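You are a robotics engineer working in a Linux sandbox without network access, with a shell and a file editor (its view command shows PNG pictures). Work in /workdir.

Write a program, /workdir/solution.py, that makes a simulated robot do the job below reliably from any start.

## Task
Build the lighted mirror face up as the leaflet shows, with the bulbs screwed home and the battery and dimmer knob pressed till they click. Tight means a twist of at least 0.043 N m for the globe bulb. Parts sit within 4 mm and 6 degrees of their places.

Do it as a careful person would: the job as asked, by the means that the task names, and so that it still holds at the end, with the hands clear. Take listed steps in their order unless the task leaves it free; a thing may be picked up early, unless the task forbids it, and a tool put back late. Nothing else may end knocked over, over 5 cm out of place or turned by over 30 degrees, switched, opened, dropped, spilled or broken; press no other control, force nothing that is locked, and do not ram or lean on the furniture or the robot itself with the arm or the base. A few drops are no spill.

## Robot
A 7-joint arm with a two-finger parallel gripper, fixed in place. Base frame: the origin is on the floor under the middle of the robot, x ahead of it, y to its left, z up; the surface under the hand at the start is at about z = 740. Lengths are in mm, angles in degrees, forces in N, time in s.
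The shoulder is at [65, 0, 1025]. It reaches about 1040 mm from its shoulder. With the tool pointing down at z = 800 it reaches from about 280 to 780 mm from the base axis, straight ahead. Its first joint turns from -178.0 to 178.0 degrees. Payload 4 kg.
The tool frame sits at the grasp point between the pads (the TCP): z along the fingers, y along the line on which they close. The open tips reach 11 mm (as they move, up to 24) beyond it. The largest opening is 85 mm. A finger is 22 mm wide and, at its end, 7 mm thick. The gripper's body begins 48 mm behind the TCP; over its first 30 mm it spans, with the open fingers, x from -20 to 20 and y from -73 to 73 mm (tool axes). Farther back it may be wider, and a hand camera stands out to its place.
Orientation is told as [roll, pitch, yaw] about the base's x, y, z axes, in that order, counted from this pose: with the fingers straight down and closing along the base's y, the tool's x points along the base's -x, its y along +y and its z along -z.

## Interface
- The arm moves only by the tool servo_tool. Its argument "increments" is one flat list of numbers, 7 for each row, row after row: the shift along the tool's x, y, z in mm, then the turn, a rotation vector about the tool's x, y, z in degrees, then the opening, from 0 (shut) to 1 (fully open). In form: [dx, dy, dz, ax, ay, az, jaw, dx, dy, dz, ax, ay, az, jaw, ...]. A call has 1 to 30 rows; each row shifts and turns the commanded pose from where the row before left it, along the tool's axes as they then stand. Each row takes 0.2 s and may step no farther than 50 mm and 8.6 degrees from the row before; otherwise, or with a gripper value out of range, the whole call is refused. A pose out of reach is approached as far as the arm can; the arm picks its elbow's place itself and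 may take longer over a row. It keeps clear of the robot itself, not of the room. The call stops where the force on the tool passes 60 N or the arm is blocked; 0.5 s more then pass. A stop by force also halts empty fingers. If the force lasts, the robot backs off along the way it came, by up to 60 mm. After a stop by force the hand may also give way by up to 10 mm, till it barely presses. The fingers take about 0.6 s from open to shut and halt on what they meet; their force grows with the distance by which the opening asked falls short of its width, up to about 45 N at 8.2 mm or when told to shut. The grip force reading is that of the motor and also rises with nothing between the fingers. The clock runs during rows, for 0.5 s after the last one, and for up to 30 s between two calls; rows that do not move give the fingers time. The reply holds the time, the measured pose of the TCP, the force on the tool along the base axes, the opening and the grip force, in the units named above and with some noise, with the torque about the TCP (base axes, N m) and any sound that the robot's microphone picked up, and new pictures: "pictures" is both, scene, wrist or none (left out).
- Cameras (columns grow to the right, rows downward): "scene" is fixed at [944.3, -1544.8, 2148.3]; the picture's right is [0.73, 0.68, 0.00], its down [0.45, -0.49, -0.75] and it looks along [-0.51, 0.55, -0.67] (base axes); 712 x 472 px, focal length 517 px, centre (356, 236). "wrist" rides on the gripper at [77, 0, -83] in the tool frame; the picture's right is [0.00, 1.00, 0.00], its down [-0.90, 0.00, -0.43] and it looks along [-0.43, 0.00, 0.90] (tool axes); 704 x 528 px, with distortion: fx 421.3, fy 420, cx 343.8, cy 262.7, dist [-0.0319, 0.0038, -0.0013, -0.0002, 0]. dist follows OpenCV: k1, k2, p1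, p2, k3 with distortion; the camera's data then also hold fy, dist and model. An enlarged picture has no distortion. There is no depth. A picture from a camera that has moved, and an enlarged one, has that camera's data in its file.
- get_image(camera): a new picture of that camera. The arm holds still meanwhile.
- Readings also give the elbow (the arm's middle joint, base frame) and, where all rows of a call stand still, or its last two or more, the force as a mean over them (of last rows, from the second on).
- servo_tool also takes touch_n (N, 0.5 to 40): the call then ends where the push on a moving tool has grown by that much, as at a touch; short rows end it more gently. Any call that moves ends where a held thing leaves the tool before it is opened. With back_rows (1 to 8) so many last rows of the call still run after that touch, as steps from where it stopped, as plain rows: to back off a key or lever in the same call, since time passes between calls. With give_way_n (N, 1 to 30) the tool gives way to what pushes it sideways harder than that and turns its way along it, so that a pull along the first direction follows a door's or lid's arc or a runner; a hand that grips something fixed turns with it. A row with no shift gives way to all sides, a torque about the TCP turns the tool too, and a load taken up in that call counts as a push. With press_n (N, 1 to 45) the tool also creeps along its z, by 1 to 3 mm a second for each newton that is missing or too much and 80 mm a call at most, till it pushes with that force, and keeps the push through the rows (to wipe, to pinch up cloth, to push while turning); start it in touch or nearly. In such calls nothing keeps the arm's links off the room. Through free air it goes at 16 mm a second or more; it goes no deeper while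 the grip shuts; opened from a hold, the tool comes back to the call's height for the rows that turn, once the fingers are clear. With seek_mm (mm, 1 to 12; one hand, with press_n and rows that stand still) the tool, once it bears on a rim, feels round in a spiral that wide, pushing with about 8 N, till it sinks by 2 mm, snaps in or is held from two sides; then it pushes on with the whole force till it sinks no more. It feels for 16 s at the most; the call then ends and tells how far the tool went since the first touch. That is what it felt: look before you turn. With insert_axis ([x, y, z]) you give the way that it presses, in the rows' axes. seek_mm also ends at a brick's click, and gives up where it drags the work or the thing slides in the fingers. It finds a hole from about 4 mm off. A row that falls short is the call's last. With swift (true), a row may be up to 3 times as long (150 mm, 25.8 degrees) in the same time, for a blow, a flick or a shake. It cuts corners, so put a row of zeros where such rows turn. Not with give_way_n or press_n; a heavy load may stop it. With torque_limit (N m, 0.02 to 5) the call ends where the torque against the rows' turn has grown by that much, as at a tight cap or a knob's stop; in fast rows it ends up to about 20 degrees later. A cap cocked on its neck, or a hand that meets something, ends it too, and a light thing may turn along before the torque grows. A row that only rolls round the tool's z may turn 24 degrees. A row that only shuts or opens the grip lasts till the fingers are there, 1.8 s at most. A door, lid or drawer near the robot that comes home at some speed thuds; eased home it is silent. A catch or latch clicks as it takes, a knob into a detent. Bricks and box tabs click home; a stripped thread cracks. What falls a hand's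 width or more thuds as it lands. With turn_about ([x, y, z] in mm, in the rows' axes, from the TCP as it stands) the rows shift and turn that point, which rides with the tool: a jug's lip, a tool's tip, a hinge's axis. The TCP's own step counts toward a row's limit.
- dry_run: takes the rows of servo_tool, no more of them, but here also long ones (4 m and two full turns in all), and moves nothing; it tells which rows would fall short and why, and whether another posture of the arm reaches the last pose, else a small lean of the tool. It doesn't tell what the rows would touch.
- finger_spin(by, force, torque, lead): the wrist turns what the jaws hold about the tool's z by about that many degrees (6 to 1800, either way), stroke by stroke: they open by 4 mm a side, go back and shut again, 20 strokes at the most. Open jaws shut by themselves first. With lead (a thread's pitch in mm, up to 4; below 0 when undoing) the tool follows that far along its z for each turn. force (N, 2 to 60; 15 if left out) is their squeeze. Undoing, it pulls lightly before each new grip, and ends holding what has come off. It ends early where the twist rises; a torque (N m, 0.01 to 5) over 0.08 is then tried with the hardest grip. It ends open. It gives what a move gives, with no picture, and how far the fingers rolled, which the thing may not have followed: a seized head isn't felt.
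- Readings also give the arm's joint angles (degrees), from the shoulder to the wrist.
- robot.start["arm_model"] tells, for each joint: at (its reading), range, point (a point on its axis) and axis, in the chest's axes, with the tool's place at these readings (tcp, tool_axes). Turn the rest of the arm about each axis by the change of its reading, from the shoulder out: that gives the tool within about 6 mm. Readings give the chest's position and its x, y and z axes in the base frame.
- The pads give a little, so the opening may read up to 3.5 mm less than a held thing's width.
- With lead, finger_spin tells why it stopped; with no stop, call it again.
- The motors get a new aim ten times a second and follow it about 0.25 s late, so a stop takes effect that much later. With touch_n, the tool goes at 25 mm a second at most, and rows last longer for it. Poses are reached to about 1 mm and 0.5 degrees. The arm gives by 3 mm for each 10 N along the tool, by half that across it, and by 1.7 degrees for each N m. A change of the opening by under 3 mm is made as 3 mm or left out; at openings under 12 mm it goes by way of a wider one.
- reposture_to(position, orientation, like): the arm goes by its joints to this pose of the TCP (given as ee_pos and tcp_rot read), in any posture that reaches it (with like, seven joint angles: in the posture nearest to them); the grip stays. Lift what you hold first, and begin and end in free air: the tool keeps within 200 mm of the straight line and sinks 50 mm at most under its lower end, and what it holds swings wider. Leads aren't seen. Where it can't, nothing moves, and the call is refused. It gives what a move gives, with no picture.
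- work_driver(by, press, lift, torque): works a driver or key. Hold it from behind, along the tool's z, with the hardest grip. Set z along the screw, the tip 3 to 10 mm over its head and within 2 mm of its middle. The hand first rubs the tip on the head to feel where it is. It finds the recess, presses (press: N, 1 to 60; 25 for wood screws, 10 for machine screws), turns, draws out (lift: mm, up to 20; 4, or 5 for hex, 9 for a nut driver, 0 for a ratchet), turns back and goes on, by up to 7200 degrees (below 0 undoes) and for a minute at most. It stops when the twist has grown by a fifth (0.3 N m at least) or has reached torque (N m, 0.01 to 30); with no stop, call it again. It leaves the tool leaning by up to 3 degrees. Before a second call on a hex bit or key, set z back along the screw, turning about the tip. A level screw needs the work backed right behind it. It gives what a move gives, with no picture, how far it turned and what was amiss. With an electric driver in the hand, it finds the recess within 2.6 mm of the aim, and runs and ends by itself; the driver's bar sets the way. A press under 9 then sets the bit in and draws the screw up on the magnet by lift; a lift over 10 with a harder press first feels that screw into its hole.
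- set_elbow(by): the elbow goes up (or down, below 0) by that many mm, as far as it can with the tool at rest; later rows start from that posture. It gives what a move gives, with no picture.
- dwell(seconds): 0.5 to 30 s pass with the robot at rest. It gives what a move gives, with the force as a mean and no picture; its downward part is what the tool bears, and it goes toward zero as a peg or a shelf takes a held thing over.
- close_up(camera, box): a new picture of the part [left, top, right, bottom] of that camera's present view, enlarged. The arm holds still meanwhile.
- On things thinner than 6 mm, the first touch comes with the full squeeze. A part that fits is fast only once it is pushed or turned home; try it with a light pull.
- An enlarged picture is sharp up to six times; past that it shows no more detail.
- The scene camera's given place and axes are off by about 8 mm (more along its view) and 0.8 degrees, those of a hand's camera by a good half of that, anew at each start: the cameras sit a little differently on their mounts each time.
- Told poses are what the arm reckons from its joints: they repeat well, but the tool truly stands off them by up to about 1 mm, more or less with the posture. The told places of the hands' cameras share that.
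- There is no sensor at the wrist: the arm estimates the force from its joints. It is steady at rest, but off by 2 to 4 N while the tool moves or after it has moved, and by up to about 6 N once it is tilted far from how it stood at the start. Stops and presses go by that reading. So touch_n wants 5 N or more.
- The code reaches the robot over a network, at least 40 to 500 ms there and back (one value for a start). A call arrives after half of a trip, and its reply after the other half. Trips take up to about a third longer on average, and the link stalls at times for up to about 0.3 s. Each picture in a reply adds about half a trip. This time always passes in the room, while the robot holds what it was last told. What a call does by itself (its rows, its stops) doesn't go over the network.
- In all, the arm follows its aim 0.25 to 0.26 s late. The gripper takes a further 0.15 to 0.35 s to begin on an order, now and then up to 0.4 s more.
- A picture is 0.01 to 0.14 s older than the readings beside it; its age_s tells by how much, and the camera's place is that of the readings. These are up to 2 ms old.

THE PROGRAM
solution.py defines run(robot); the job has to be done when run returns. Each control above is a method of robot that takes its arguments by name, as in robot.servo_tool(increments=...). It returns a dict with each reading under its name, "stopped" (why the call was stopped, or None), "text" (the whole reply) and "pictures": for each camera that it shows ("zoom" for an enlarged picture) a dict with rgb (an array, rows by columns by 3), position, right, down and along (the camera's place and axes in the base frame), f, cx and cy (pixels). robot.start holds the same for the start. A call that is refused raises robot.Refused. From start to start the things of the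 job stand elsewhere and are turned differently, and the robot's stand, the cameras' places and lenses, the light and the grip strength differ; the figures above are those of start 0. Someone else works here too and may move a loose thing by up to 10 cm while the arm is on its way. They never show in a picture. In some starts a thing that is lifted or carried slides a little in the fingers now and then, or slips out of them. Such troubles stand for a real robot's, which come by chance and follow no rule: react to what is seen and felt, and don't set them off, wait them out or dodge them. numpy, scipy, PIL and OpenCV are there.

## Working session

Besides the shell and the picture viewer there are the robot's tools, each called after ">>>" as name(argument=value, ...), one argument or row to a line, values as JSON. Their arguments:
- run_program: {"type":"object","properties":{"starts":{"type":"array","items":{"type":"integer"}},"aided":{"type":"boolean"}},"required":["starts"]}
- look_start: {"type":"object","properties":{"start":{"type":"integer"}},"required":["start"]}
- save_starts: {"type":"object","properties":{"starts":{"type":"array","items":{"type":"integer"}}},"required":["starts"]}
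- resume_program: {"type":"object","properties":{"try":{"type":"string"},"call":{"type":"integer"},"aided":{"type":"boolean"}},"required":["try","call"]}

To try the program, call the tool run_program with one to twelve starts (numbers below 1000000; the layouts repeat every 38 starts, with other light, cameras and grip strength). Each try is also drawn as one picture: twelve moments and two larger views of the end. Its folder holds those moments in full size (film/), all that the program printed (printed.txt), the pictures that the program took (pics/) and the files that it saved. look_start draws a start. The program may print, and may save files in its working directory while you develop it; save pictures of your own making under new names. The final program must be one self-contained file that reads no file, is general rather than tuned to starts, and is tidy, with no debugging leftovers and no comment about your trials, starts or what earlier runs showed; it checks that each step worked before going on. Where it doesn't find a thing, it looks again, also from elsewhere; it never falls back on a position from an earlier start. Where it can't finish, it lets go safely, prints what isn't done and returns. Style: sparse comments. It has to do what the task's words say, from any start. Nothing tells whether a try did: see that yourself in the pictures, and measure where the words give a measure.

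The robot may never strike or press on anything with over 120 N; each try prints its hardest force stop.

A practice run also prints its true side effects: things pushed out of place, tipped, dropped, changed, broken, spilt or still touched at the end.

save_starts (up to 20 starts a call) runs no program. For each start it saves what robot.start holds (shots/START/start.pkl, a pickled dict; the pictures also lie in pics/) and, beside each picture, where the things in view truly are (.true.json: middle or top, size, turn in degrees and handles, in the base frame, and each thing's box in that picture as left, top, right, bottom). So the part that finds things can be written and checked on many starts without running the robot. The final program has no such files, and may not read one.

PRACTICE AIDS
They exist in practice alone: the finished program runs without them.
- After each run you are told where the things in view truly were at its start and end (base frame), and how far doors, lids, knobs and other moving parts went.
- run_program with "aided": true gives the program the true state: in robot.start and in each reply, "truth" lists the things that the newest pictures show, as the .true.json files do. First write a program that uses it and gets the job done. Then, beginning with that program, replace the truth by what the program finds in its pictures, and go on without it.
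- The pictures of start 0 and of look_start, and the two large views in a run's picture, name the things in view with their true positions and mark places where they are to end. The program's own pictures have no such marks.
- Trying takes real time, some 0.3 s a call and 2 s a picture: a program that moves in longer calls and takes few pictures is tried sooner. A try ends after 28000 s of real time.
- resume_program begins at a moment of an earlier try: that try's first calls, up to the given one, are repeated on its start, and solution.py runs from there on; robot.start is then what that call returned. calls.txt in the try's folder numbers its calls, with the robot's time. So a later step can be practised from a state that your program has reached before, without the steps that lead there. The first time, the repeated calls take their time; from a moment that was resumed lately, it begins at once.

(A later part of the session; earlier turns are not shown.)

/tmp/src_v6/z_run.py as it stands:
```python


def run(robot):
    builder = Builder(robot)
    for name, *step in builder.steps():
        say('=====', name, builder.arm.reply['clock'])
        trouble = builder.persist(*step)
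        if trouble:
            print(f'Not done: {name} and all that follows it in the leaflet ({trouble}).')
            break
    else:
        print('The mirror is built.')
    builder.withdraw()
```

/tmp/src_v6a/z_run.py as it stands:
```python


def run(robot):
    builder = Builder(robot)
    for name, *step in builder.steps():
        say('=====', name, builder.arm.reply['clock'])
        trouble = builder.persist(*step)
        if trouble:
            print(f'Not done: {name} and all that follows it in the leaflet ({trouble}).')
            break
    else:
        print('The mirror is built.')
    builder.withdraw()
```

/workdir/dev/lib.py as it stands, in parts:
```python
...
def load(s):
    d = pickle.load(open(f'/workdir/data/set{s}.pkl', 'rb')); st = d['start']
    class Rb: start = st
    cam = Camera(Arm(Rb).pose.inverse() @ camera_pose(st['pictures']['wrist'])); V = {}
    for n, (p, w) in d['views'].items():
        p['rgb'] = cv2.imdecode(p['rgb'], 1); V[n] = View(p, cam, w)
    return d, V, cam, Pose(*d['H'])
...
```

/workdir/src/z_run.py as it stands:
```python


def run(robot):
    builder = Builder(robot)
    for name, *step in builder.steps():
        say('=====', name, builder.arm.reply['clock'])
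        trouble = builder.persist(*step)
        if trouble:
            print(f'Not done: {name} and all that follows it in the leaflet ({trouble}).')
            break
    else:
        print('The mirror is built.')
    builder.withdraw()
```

```bash
cd /workdir && for s in 204 205 207 208; do echo "=== $s"; grep -E "=====|DROPPED|TROUBLE|found [a-z]|way out|make room|shift|gone|STOPPED|SOUGHT|HEARD" runs/046_start$s/log.txt | cut -c1-120 | sed 's/stopped in row [0-9]*: //; s/; the commanded pose is now.*//; s/array//g' | grep -v "simulated slip" | grep -vE "ring@\[ *-?[0-9]+ -2[34][0-9] " | awk '/the battery [0-9]/{f=1} f' | awk '{k=$0; sub(/^\[[0-9]+\] /,"",k); if (k!=p) print; p=k}' | head -44; done
```

```text
=== 204
[36] ===== the battery 53.3
[45] HEARD ['heard: thud']
[47] DROPPED battery [ 53.  -1. 148.]
[51] found battery@[51 -5 51] t0/0 err[ 1.6  0.2 -3.3] yaw0.4
[58] STOPPED the held thing left the tool
[58] TROUBLE install Trouble('the held thing left the tool
[62] found battery@[55 -2 54] t0/0 err[0.2 1.  0.1] yaw0.4
[85] HEARD ['heard: snap']
[90] ===== the pane 168.2
[123] ===== ring 1 243.6
[132] HEARD ['heard: thud']
[134] DROPPED ring [-78.   6. 170.]
[138] found ring@[-55  -8  60] t0/0 err[-1.5 -0.2  3.7]
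[147] HEARD ['heard: thud']
[149] DROPPED ring [174. -77. 153.]
[153] found ring@[188 -85  13] t0/0 err[0.5 0.3 0. ]
[159] way out [([0., 0., 4.]), ([-12.95,   7.56,   3.99]), ([-12.95,   7.56,  70.  ])]
[172] ===== ring 2 331.6
[183] DROPPED ring [118.  -8. 162.]
[212] ===== ring 3 432.4
[224] DROPPED ring [-40.  13. 149.]
[228] found ring@[ 77 -66  70] t87
[248] ===== ring 4 511.9
[259] DROPPED ring [314.  70. 147.]
[263] found ring@[125 -12  66] t7/40 err[1.5 0.4 1.2]
[271] gone ring@[ 77 -66  70] t87
[271] found ring@[-27  13  56] t0/0 err[ 0.5  0.4 -0.3]
[271] TROUBLE install Trouble('the ring is not where it was') 
[287] STOPPED the held thing left the tool
[287] TROUBLE install Trouble('the held thing left the tool
[294] found ring@[-26  14  54] t0/0 err[ 0.2  0.2 -1.8]
[325] SOUGHT [ 0.6  -0.5   8.85] None
[328] ===== ring 5 699.8
[341] TROUBLE install Trouble('the ring is not where it was') 
[353] found ring@[138 -13  54] t0/0 err[ 2.7  0.  -1.7]
[364] DROPPED ring [ 60. -36. 131.]
[368] found ring@[ 66 -37  58] t0/0 err[-0.1  0.3  1.7]
[368] found ring@[326  79  27] t87/0 err[17.1 -3.5 -1.8]
[387] ===== ring 6 818.9
[387] shift ring@[326  79  27] t87/0 err[17.1 -3.5 -1.8]
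[392] found ring@[312  83  13] t87/0 err[ 10.5   9.  -15.8]
[392] TROUBLE install Trouble('the ring is not where it was') 
[393] shift ring@[312  83  13] t87/0 err[ 10.5   9.  -15.8]
[398] make room ring@[314  83  11] t87/0 err[ 11.8   7.6 -17.3] bulb@[255  70  43] t0/0 err[ 0.3 -0.1  0.2]
=== 205
[72] ===== the battery 84.3
[83] DROPPED battery [ 77.  10. 123.]
[87] found battery@[ 76 -14  67] t23/22 err[-0.8 -1.  -0.8] yaw-0.2
[110] HEARD ['heard: snap']
[114] ===== the pane 163.8
[165] ===== ring 1 231.4
[172] STOPPED the held thing left the tool
[172] TROUBLE install Trouble('the held thing left the tool
[176] found ring@[ 120 -211    9] t0/0 err[-0.4 -0.5  2.4]
[187] DROPPED ring [-155.   39.  146.]
[191] found ring@[-198   19   15] t8/0 err[0.1 0.4 1.4]
[200] HEARD ['heard: thud']
[202] DROPPED ring [-36.  30. 153.]
[206] found ring@[-24  24  58] t0/0 err[-1.  -1.2  2.3]
[225] ===== ring 2 320.6
[236] DROPPED ring [205. -77. 150.]
[240] found ring@[219 -81  12] t0/0 err[-0.6 -0.8 -1.3]
[259] ===== ring 3 372.7
[269] HEARD ['heard: thud, thud, thud']
[270] DROPPED ring [151.  -8. 163.]
[313] found ring@[-51  60  62] t82
[332] ===== ring 4 586.0
[343] DROPPED ring [-105.  -64.  137.]
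[347] gone ring@[-51  60  62] t82
[350] found ring@[-80 -39  55] t12/0 err[ 1.5 -0.4 -0.9]
[368] found ring@[-53  60  66] t81
[387] ===== ring 5 741.6
[395] TROUBLE install Trouble('the ring is not where it was') 
[413] HEARD ['heard: thud']
[415] DROPPED ring [ 34. -41. 172.]
[419] found ring@[ 37 -42  58] t0/0 err[-1.3 -0.2  2.4]
[446] ===== ring 6 840.1
[466] found ring@[100  46  67] t93/0 err[-19.9 -12.6  11.1]
[466] shift ring@[100  46  67] t93/0 err[-19.9 -12.6  11.1]
[471] TROUBLE install Trouble('the ring is not where it was') 
[532] found ring@[99 46 67] t93/0 err[-19.9 -12.2  10.8]
[532] shift ring@[99 46 67] t93/0 err[-19.9 -12.2  10.8]
[537] TROUBLE install Trouble('the ring is not where it was') 
[558] found ring@[100  45  68] t91/0 err[-20.2 -12.9  11.5]
[558] shift ring@[100  45  68] t91/0 err[-20.2 -12.9  11.5]
[563] TROUBLE install Trouble('the ring is not where it was') 
[617] found ring@[-53  62  62] t82
[625] TROUBLE install Trouble('the ring is not where it was') 
[672] found ring@[99 46 67] t93/0 err[-20.2 -12.4  11.4]
=== 207
[45] ===== the battery 60.3
[54] HEARD ['heard: thud']
[56] DROPPED battery [ 24. -30. 172.]
[60] found battery@[ 10 -46  55] t0/0 err[-0.2 -0.6  0.7] yaw0.2
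[60] shift battery@[ 10 -46  55] t0/0 err[-0.2 -0.6  0.7] yaw0.2
[65] TROUBLE install Trouble('no way to take a battery') 
[66] shift battery@[ 10 -46  55] t0/0 err[ 0.  -0.7  0.9] yaw0.4
[71] TROUBLE install Trouble('no way to take a battery') 
[72] shift battery@[ 10 -46  54] t0/0 err[-0.3 -0.9  0.1] yaw0.3
[77] TROUBLE install Trouble('no way to take a battery') 
[78] shift battery@[ 10 -46  55] t0/0 err[ 0.1 -0.8  0.6] yaw0.3
[83] TROUBLE install Trouble('no way to take a battery') 
[84] shift battery@[ 10 -46  55] t0/0 err[ 0.1 -0.6  0.7] yaw0.3
[89] TROUBLE install Trouble('no way to take a battery') 
[90] shift battery@[ 10 -46  54] t0/0 err[-0.1 -0.7  0.5] yaw0.3
[95] TROUBLE install Trouble('no way to take a battery') 
[96] shift battery@[ 10 -46  55] t0/0 err[ 0.  -0.7  0.7] yaw0.3
[101] TROUBLE install Trouble('no way to take a battery') 
[101] ===== the pane 159.3
[108] shift battery@[ 10 -46  55] t0/0 err[-0.1 -0.8  0.9] yaw0.3
[137] TROUBLE fit_pane Trouble('the pane is not down on the housing') 
[146] shift battery@[ 10 -46  55] t0/0 err[-0.1 -0.7  0.7] yaw-0.7
[151] TROUBLE fit_pane Trouble('the battery is not where it was') 
[185] TROUBLE fit_pane Trouble('the pane is not down on the housing') 
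=== 208
[54] ===== the battery 79.0
[61] STOPPED the held thing left the tool
[61] TROUBLE install Trouble('the held thing left the tool
[65] found battery@[  31 -154   13] t0/0 err[ 0.9  0.2 -1.4] yaw0.5
[76] DROPPED battery [ -6. -86. 152.]
[80] found battery@[ -47 -158   14] t0/180 err[1.1 0.8 0.4] yaw-0.5
[133] TROUBLE install Trouble('the battery did not click') 
[263] STOPPED the arm was blocked
[265] TROUBLE install Trouble('the battery did not click') 
[265] ===== the pane 437.5
[298] ===== ring 1 504.9
[309] DROPPED ring [-125.   67.  162.]
[339] DROPPED ring [ 212. -132.  136.]
[386] STOPPED it sank and bears again, or is held from two sides
[386] SOUGHT [-0.46 -1.16 10.67] it sank and bears again, or is held from two sides; the commanded po
[411] SOUGHT [-1.23  0.74 13.8 ] None
[412] TROUBLE install Trouble('the ring did not go in') 
[469] SOUGHT [-2.18 -0.18 12.3 ] None
[494] STOPPED it sank and bears again, or is held from two sides
[494] SOUGHT [-1.8  -0.61 12.87] it sank and bears again, or is held from two sides; the commanded po
[495] TROUBLE install Trouble('the ring did not go in') 
[517] STOPPED the held thing left the tool
[517] TROUBLE install Trouble('the held thing left the tool
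[521] found ring@[ 133 -100   54] t16/0 err[ 2.9 -1.3 -2.5]
[529] TROUBLE install Trouble('the ring has moved') 
[561] SOUGHT [-0.29 -1.88 16.38] None
[598] SOUGHT [-0.29 -2.23 16.49] None
[599] TROUBLE install Trouble('the ring did not go in') 
[644] SOUGHT [-1.12  0.26 13.07] None
[669] SOUGHT [-0.84  0.46 13.17] None
[694] STOPPED it sank and bears again, or is held from two sides
[694] SOUGHT [ 0.17 -0.71 13.02] it sank and bears again, or is held from two sides; the commanded po
[695] TROUBLE install Trouble('the ring did not go in') 
```

```bash
cd /workdir
cat dev/pics.py; python - <<'E'
import pickle,cv2,numpy as np
def pic(run,i):
    st,C=pickle.load(open(f'/workdir/runs/{run}/calls.pkl','rb'))
    while C[i-1][0]!='get_image': i+=1
    im=cv2.imdecode(C[i-1][2]['pictures']['wrist']['rgb'],1)[:,:,::-1].copy(); cv2.putText(im,f'{run[-3:]} {i}',(5,25),0,0.8,(0,255,255),2); return cv2.resize(im,None,fx=.72,fy=.72,interpolation=cv2.INTER_AREA)
ims=[pic('046_start208',65),pic('046_start208',80),pic('046_start208',82),pic('046_start208',95),pic('046_start207',63),pic('046_start205',466)]
cv2.imwrite('/tmp/a.png',np.vstack([np.hstack(ims[:3]),np.hstack(ims[3:])]))
E
```

```text
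"""pics.py run cols scale idx... : tile wrist pictures of these call numbers"""
import pickle,sys,cv2,numpy as np
st,C=pickle.load(open(f'/workdir/runs/{sys.argv[1]}/calls.pkl','rb')); cols=int(sys.argv[2]); k=float(sys.argv[3]); ims=[]
for a in sys.argv[4:]:
    i=int(a)-1
    while not (C[i][2] and C[i][2].get('pictures')): i-=1
    im=cv2.imdecode(list(C[i][2]['pictures'].values())[0]['rgb'],1)[:,:,::-1].copy(); im=cv2.resize(im,None,fx=k,fy=k,interpolation=cv2.INTER_AREA if k<1 else cv2.INTER_CUBIC)
    cv2.putText(im,str(i+1),(5,20),0,.7,(0,255,255),2); ims.append(im)
while len(ims)%cols: ims.append(ims[0]*0)
cv2.imwrite('/tmp/a.png',np.vstack([np.hstack(ims[i:i+cols]) for i in range(0,len(ims),cols)]))
```

View /tmp/a.png

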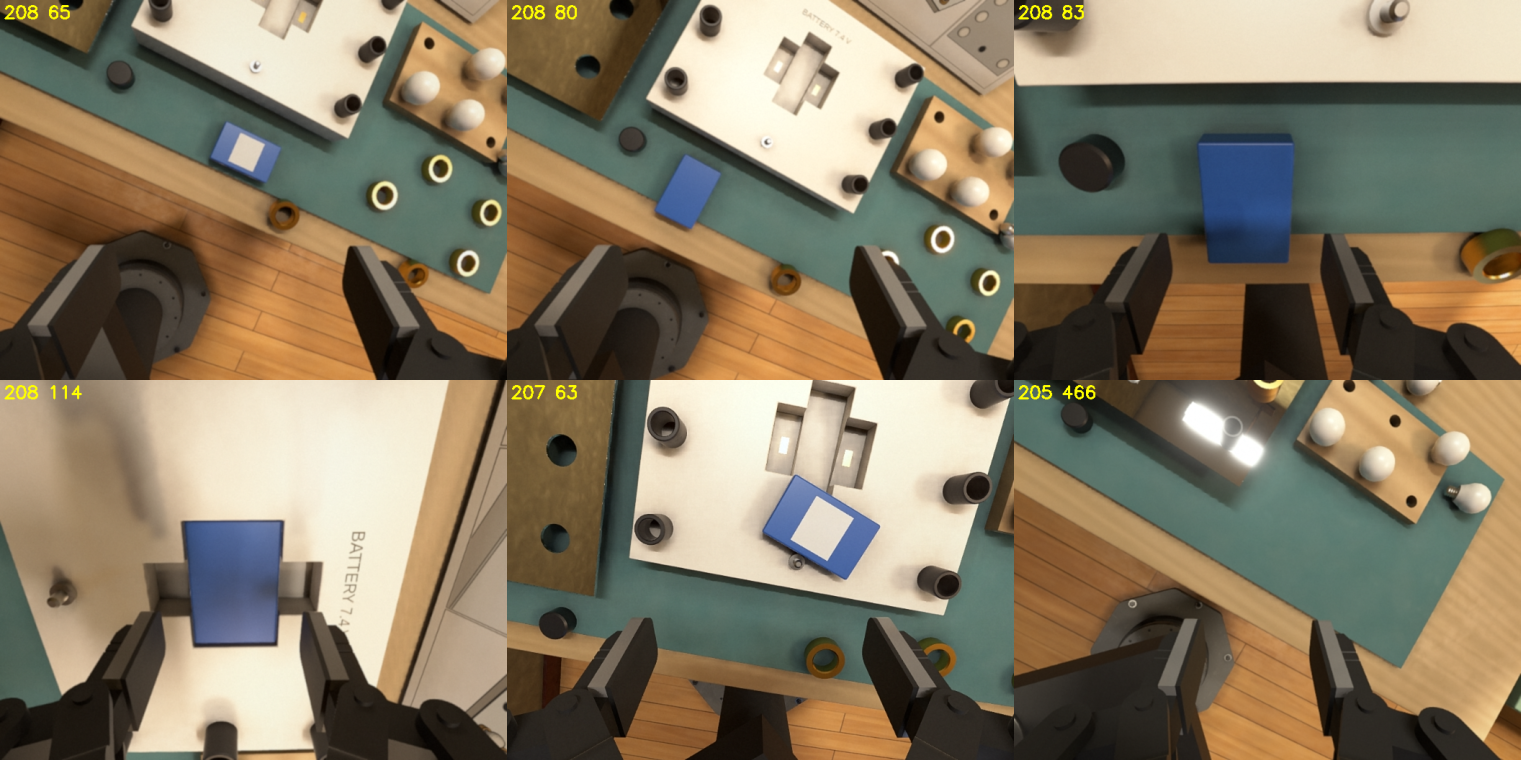

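```bash
cd /workdir && ls && wc -l src/* && cat mk.sh
```

```text
__pycache__
data
dev
mk.sh
pics
runs
sheet.py
shots
solution.py
src
start0
summ.py
tile.py
  177 src/a_geometry.py
  119 src/b_parts.py
  204 src/c_vision.py
   89 src/d_arm.py
  186 src/e_find.py
  244 src/f_bench.py
  332 src/g_handler.py
  418 src/h_builder.py
   13 src/z_run.py
 1782 total
#!/bin/bash
# mk.sh [main file] : debug build ; mk.sh final : clean build ; RES="021_start1 213" mk.sh : replays that log up to that call first
cd /workdir
if [ "$1" = final ]; then cat src/[a-z]_*.py | grep -v '^ *say(' > solution.py
else cat src/[a-y]_*.py ${1:-src/z_run.py} dev/debug.py > solution.py
[ -n "$RES" ] && echo "RESUME = ('${RES% *}', ${RES#* })" >> solution.py
fi
python -m py_compile solution.py
```

```bash
cd /workdir && cat src/a_geometry.py src/b_parts.py
```

```text
"""Builds the lighted mirror: battery, pane, trim rings, bulbs and dimmer knob, in the leaflet's order."""
from functools import cached_property
from itertools import combinations, islice, product

import cv2
import numpy as np
from scipy.optimize import least_squares
from scipy.spatial.transform import Rotation

X, Y, Z = np.eye(3)


class Trouble(Exception):
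    pass


# ---------------------------------------------------------------- geometry (mm, degrees)

def norm(v):
    return np.linalg.norm(v, axis=-1)


def unit(v):
    return v / np.maximum(norm(v), 1e-9)[..., None]


def wrap(degrees):
    return (degrees + 180) % 360 - 180


def angle(a, b):
    return np.degrees(np.arctan2(norm(np.cross(a, b)), np.dot(a, b)))


def bearing(v):
    return np.degrees(np.arctan2(v[1], v[0]))


def toward(degrees):
    return np.array([np.cos(np.radians(degrees)), np.sin(np.radians(degrees)), 0])


def turn(vector):
    return Rotation.from_rotvec(vector, degrees=True).as_matrix()


def turn_of(R):
    return Rotation.from_matrix(R).as_rotvec(degrees=True)


def swing(a, b):
    """The shortest turn that takes direction a to b."""
    return unit(np.cross(a, b) + 1e-7 * X) * angle(a, b)


def hand(heading, lean=0, way=0):
    """Tool axes with the camera on the side `heading` and the fingers leaning toward `way`."""
    return turn(lean * np.cross(toward(way), Z)) @ turn(heading * Z) @ np.diag([1, -1, -1])


def heading_and_tilt(R):
    tilt = swing(-Z, R[:, 2])
    return bearing(turn(-tilt) @ R[:, 0]), tilt


class Pose:
    def __init__(self, p=(0, 0, 0), R=np.eye(3)):
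        self.p, self.R = np.array(p, float), R

    def __call__(self, points):
        return np.asarray(points) @ self.R.T + self.p

    def __matmul__(self, other):
        return Pose(self(other.p), self.R @ other.R)

    def local(self, points):
        return (points - self.p) @ self.R

    def inverse(self):
        return Pose(-self.p @ self.R, self.R.T)

    def moved(self, shift):
        return Pose(self.p + shift, self.R)

    def back(self, distance):
        return self.moved(-distance * self.R[:, 2])


# A curve is an array of (point, tangent) pairs.

def circle(r, at, count=32):
    t = np.arange(count) * 2 * np.pi / count
    out = np.c_[np.cos(t), np.sin(t), 0 * t]
    return np.stack([r * out + at, np.cross(Z, out)], 1)


def line(a, b, count):
    points = np.linspace(a, b, count + 2)[1:-1]
    return np.stack([points, np.tile(unit(np.subtract(b, a)), (count, 1))], 1)


def polygon(corners, z, step):
    ends = np.c_[corners, np.full(len(corners), z)].astype(float)
    return np.concatenate([line(a, b, max(2, int(norm(b - a) / step))) for a, b in zip(ends, np.roll(ends, 1, 0))])


def rectangle(x0, x1, y0, y1, z, step):
    return polygon([(x0, y0), (x1, y0), (x1, y1), (x0, y1)], z, step)


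NO_CURVE = np.zeros((0, 2, 3))


class Box:
    def __init__(self, x0, x1, y0, y1, z0, z1):
        self.middle = np.array([x1 + x0, y1 + y0, z1 + z0]) / 2
        self.half = np.array([x1 - x0, y1 - y0, z1 - z0]) / 2

    def distance(self, q):
        d = np.abs(q - self.middle) - self.half
        return norm(np.maximum(d, 0)) + np.minimum(d.max(-1), 0)

    def silhouette(self, eye):
        return NO_CURVE


class Hollowed(Box):
    def __init__(self, body, *holes):
        self.body, self.holes = body, holes

    def distance(self, q):
        return np.max([self.body.distance(q), *[-hole.distance(q) for hole in self.holes]], axis=0)


class Ball:
    def __init__(self, r, at=(0, 0, 0)):
        self.r, self.at = r, np.array(at)

    def distance(self, q):
        return norm(q - self.at) - self.r

    def silhouette(self, eye):
        k = self.r / norm(eye - self.at)
        return circle(self.r * np.sqrt(1 - k * k), self.r * k * Z, 48) @ turn(swing(Z, eye - self.at)).T + [self.at, 0 * Z]


class Cone:
    """A cut cone or cylinder along z, hollow if it has a bore."""

    def __init__(self, r0, z0, r1, z1, bore=0, at=(0, 0)):
        self.r0, self.z0, self.r1, self.z1, self.bore, self.at = r0, z0, r1, z1, bore, np.array([*at, 0])
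        self.outward, self.upward = unit(np.array([z1 - z0, r0 - r1]))

    def distance(self, q):
        r, z = norm((q - self.at)[..., :2]), q[..., 2]
        side = (r - self.r0) * self.outward + (z - self.z0) * self.upward
        if self.bore:
            side = np.maximum(side, self.bore - r)
        cap = np.maximum(self.z0 - z, z - self.z1)
        return np.hypot(np.maximum(side, 0), np.maximum(cap, 0)) + np.minimum(np.maximum(side, cap), 0)

    def silhouette(self, eye):
        eye = eye - self.at
        cosine = (self.r0 - self.upward / self.outward * (eye[2] - self.z0)) / max(norm(eye[:2]), 1e-6)
        if abs(cosine) > 0.95 or angle(eye, Z) < 12:
            return NO_CURVE
        ways = [toward(bearing(eye) + side * np.degrees(np.arccos(cosine))) for side in (1, -1)]
        count = int((self.z1 - self.z0) / 3) + 1
        return np.concatenate([line(self.at + self.r0 * w + self.z0 * Z, self.at + self.r1 * w + self.z1 * Z, count)
                               for w in ways])


class Thread(Cone):
    """Too shiny to show a steady outline."""

    def silhouette(self, eye):
        return NO_CURVE


# ---------------------------------------------------------------- the parts of the kit

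class Shape:
    def __init__(self, name, size, solids, edges, spheres=()):
        self.name, self.size, self.solids = name, size, solids
        self.edges = np.concatenate([NO_CURVE, *edges])
        self.spheres = np.array([(*p, 0) for p in self.edges[::3, 0]] + list(spheres))


SOCKETS = [(x, y) for x in (-105, 105) for y in (68, 0, -68)]
SOCKET_TOP, GLOBE_HOME, PANE_THICKNESS = 22, 44, 3
SHAFT, POCKET = (0, -74), (0, 10)
POCKET_RIM = np.add(POCKET, [(36, 23.5), (15, 23.5), (15, 43), (-15, 43), (-15, 23.5), (-36, 23.5),
                             (-36, -23.5), (-15, -23.5), (-15, -43), (15, -43), (15, -23.5), (36, -23.5)])
TRAY_HOLES = [(x, y, 0) for x in (-70, 0, 70) for y in (-35, 35)]


# Flat parts have their origin in the middle of their top, small parts in their middle, the bulb in its globe's.
HOUSING = Shape('housing', 170,
                [Hollowed(Box(-125, 125, -95, 95, -40, 0), Box(-36, 36, -13.5, 33.5, -18, 9), Box(-15, 15, -33, 53, -18, 9)),
                 Cone(6, 0, 6, 3, at=SHAFT), Cone(3, 3, 3, 10.4, at=SHAFT), Cone(3, 10.4, 1.8, 12.4, at=SHAFT),
                 *[Cone(10.5, 0, 10.5, SOCKET_TOP, at=s) for s in SOCKETS]],
                [rectangle(-125, 125, -95, 95, 0, 14), polygon(POCKET_RIM, 0, 7),
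                 circle(6, (*SHAFT, 3), 12), circle(1.8, (*SHAFT, 12.4), 6),
                 *[circle(r, (*s, z), 16) for s in SOCKETS for r, z in ((10.5, 0), (10.1, 21.9), (7.85, 22.2))]])
PANE = Shape('pane', 180, [Box(-140, 140, -110, 110, -PANE_THICKNESS, 0)],
             [rectangle(-140, 140, -110, 110, 0, 10), circle(7.4, (*SHAFT, 0), 12),
              *[circle(11.5, (*s, 0), 20) for s in SOCKETS]])
TRAY = Shape('tray', 110, [Box(-90, 90, -55, 55, -15, 0)],
             [rectangle(-90, 90, -55, 55, 0, 10), *[circle(7.75, h, 12) for h in TRAY_HOLES]])
# In the tray's frame: the mat, the pane's rails, and the space beyond the end of the bench.
BOARD = Shape('board', 2000, [Box(-695, 185, -220, 80, -21, -15), Box(-627, -475, -117, -9, -15, 9),
                              Box(-999, -860, -999, 999, -99, 999)], [])
LEAFLET = Shape('leaflet', 400, [Box(-212, 212, 0, 305, -6, 0), Box(-165, 165, 0, 305, -200, 0)],
                [rectangle(-212, 212, 0, 305, 0, 10)])
BATTERY = Shape('battery', 45, [Box(-35, 35, -22.5, 22.5, -8, 8)],
                [rectangle(-34.6, 34.6, -22.1, 22.1, 7.6, 4), rectangle(-15.3, 15.3, -17.3, 17.3, 8.1, 3)])
RING = Shape('ring', 20, [Cone(17.5, -7, 17.5, 7, bore=12)],
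             [circle(r, z * Z) for r in (17.5, 12) for z in (7, -7)])
KNOB = Shape('knob', 16, [Cone(12.9, -8, 12.9, 6.8), Cone(12.9, 6.8, 11.7, 8)],
             [circle(12.9, 6.8 * Z), circle(12.9, -7 * Z), circle(11.7, 8 * Z, 16)])
BULB = Shape('bulb', 36, [Ball(18.8), Cone(10.2, -21.8, 15.8, -10.5), Thread(6.6, -35, 6.6, -21.8)],
             [circle(10.1, -21.8 * Z)], [(0, 0, 0, 19), (0, 0, -25, 6.6), (0, 0, -29.5, 6.6)])
GLOBE = Shape('globe', 20, BULB.solids[:1], [])
SOCKET = Shape('socket', 25, [Cone(10.5, 0, 10.5, SOCKET_TOP)], [circle(10.5, 0 * Z), circle(10.5, 21 * Z)])
KIT = {BATTERY: 1, BULB: 6, RING: 6, KNOB: 1}


class Thing:
    def __init__(self, shape, pose):
        self.shape, self.pose = shape, pose

    def distance(self, points):
        q = self.pose.local(points)
        return np.min([solid.distance(q) for solid in self.shape.solids], axis=0)

    def gap(self, other):
        return (other.distance(self.pose(self.shape.spheres[:, :3])) - self.shape.spheres[:, 3]).min()

    def outline(self, eye, others=()):
        """Its edges and silhouettes that show from `eye`, in its own frame."""
        curve = np.concatenate([self.shape.edges, *[s.silhouette(self.pose.local(eye)) for s in self.shape.solids]])
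        points = self.pose(curve[:, 0])
        rays = unit(eye - points)
        blockers = [self, *[t for t in others if t is not self and t.may_hide(self, eye)]]
        travelled, hidden = np.full(len(points), 0.8), np.zeros(len(points), bool)
        for _ in range(22):
            gap = np.min([t.distance(points + rays * travelled[:, None]) for t in blockers], axis=0)
            hidden |= gap < -0.2
            travelled = np.minimum(travelled + np.maximum(gap, 1.2), norm(eye - points))
        return curve[~hidden]

    def may_hide(self, other, eye):
        way = np.linspace(other.pose.p, eye, 12)
        return self.distance(way).min() < other.shape.size + 15


class Assembly(Thing):
    """A host and parts that are built onto it, as one rigid thing."""

    def __init__(self, host, parts):
        super().__init__(host.shape, host.pose)
        self.members = [Thing(t.shape, host.pose.inverse() @ t.pose) for t in [host, *parts]]

    def outline(self, eye, others=()):
        eye, back = self.pose.local(eye), self.pose.inverse()
        others = [*self.members, *[Thing(t.shape, back @ t.pose) for t in others]]
        return np.concatenate([t.outline(eye, others) @ t.pose.R.T + [t.pose.p, 0 * Z] for t in self.members])


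def fingertip(width):
    """How far the fingertips reach beyond the TCP at this opening."""
    return np.sqrt(57.5 ** 2 - (width / 2 - 5.5) ** 2) - 33


def finger(width, side):
    """Spheres (x, y, z, r) that fill one finger with its linkage."""
    y, tip = width / 2, fingertip(width)
    swung = np.radians(39 - 46 * width / 85)
    knuckle = np.array([30.6 + 31.7 * np.cos(swung), -83.5 + 31.7 * np.sin(swung)])
    joint = np.array([y + 25.5, tip - 51])
    spheres = [(x, y + dy, tip - dz, 1.5) for x in (-9.5, -3, 3, 9.5) for dy in (1.5, 6) for dz in (1.5, 7, 13, 20, 28)]
    spheres += [(x, y + dy, tip - dz, r) for x in (-6, 6) for dy, dz, r in ((7, 24, 5), (9, 33, 7), (16, 43, 8))]
    spheres += [(x, *yz, 8) for x in (-6, 6) for yz in np.linspace(joint, knuckle, 4)]
    spheres += [(x, *yz, 8) for x in (-12, 12) for yz in np.linspace((y + 7.5, tip - 44), (13, -77), 4)]
    return np.array(spheres) * (1, side, 1, 1)


WRIST = np.array([(0, y, -72, 22) for y in (-20, 0, 20)] + [(0, 0, -z, 46) for z in range(112, 340, 28)]
                 + [(79, 0, -90, 22), (55, 0, -112, 16)] + [(55, y, -185, 24) for y in (-30, 0, 30)], float)


def gripper(width):
    return np.concatenate([finger(width, 1), finger(width, -1), WRIST])


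HAND = Shape('hand', 340, [], [], gripper(22))
```

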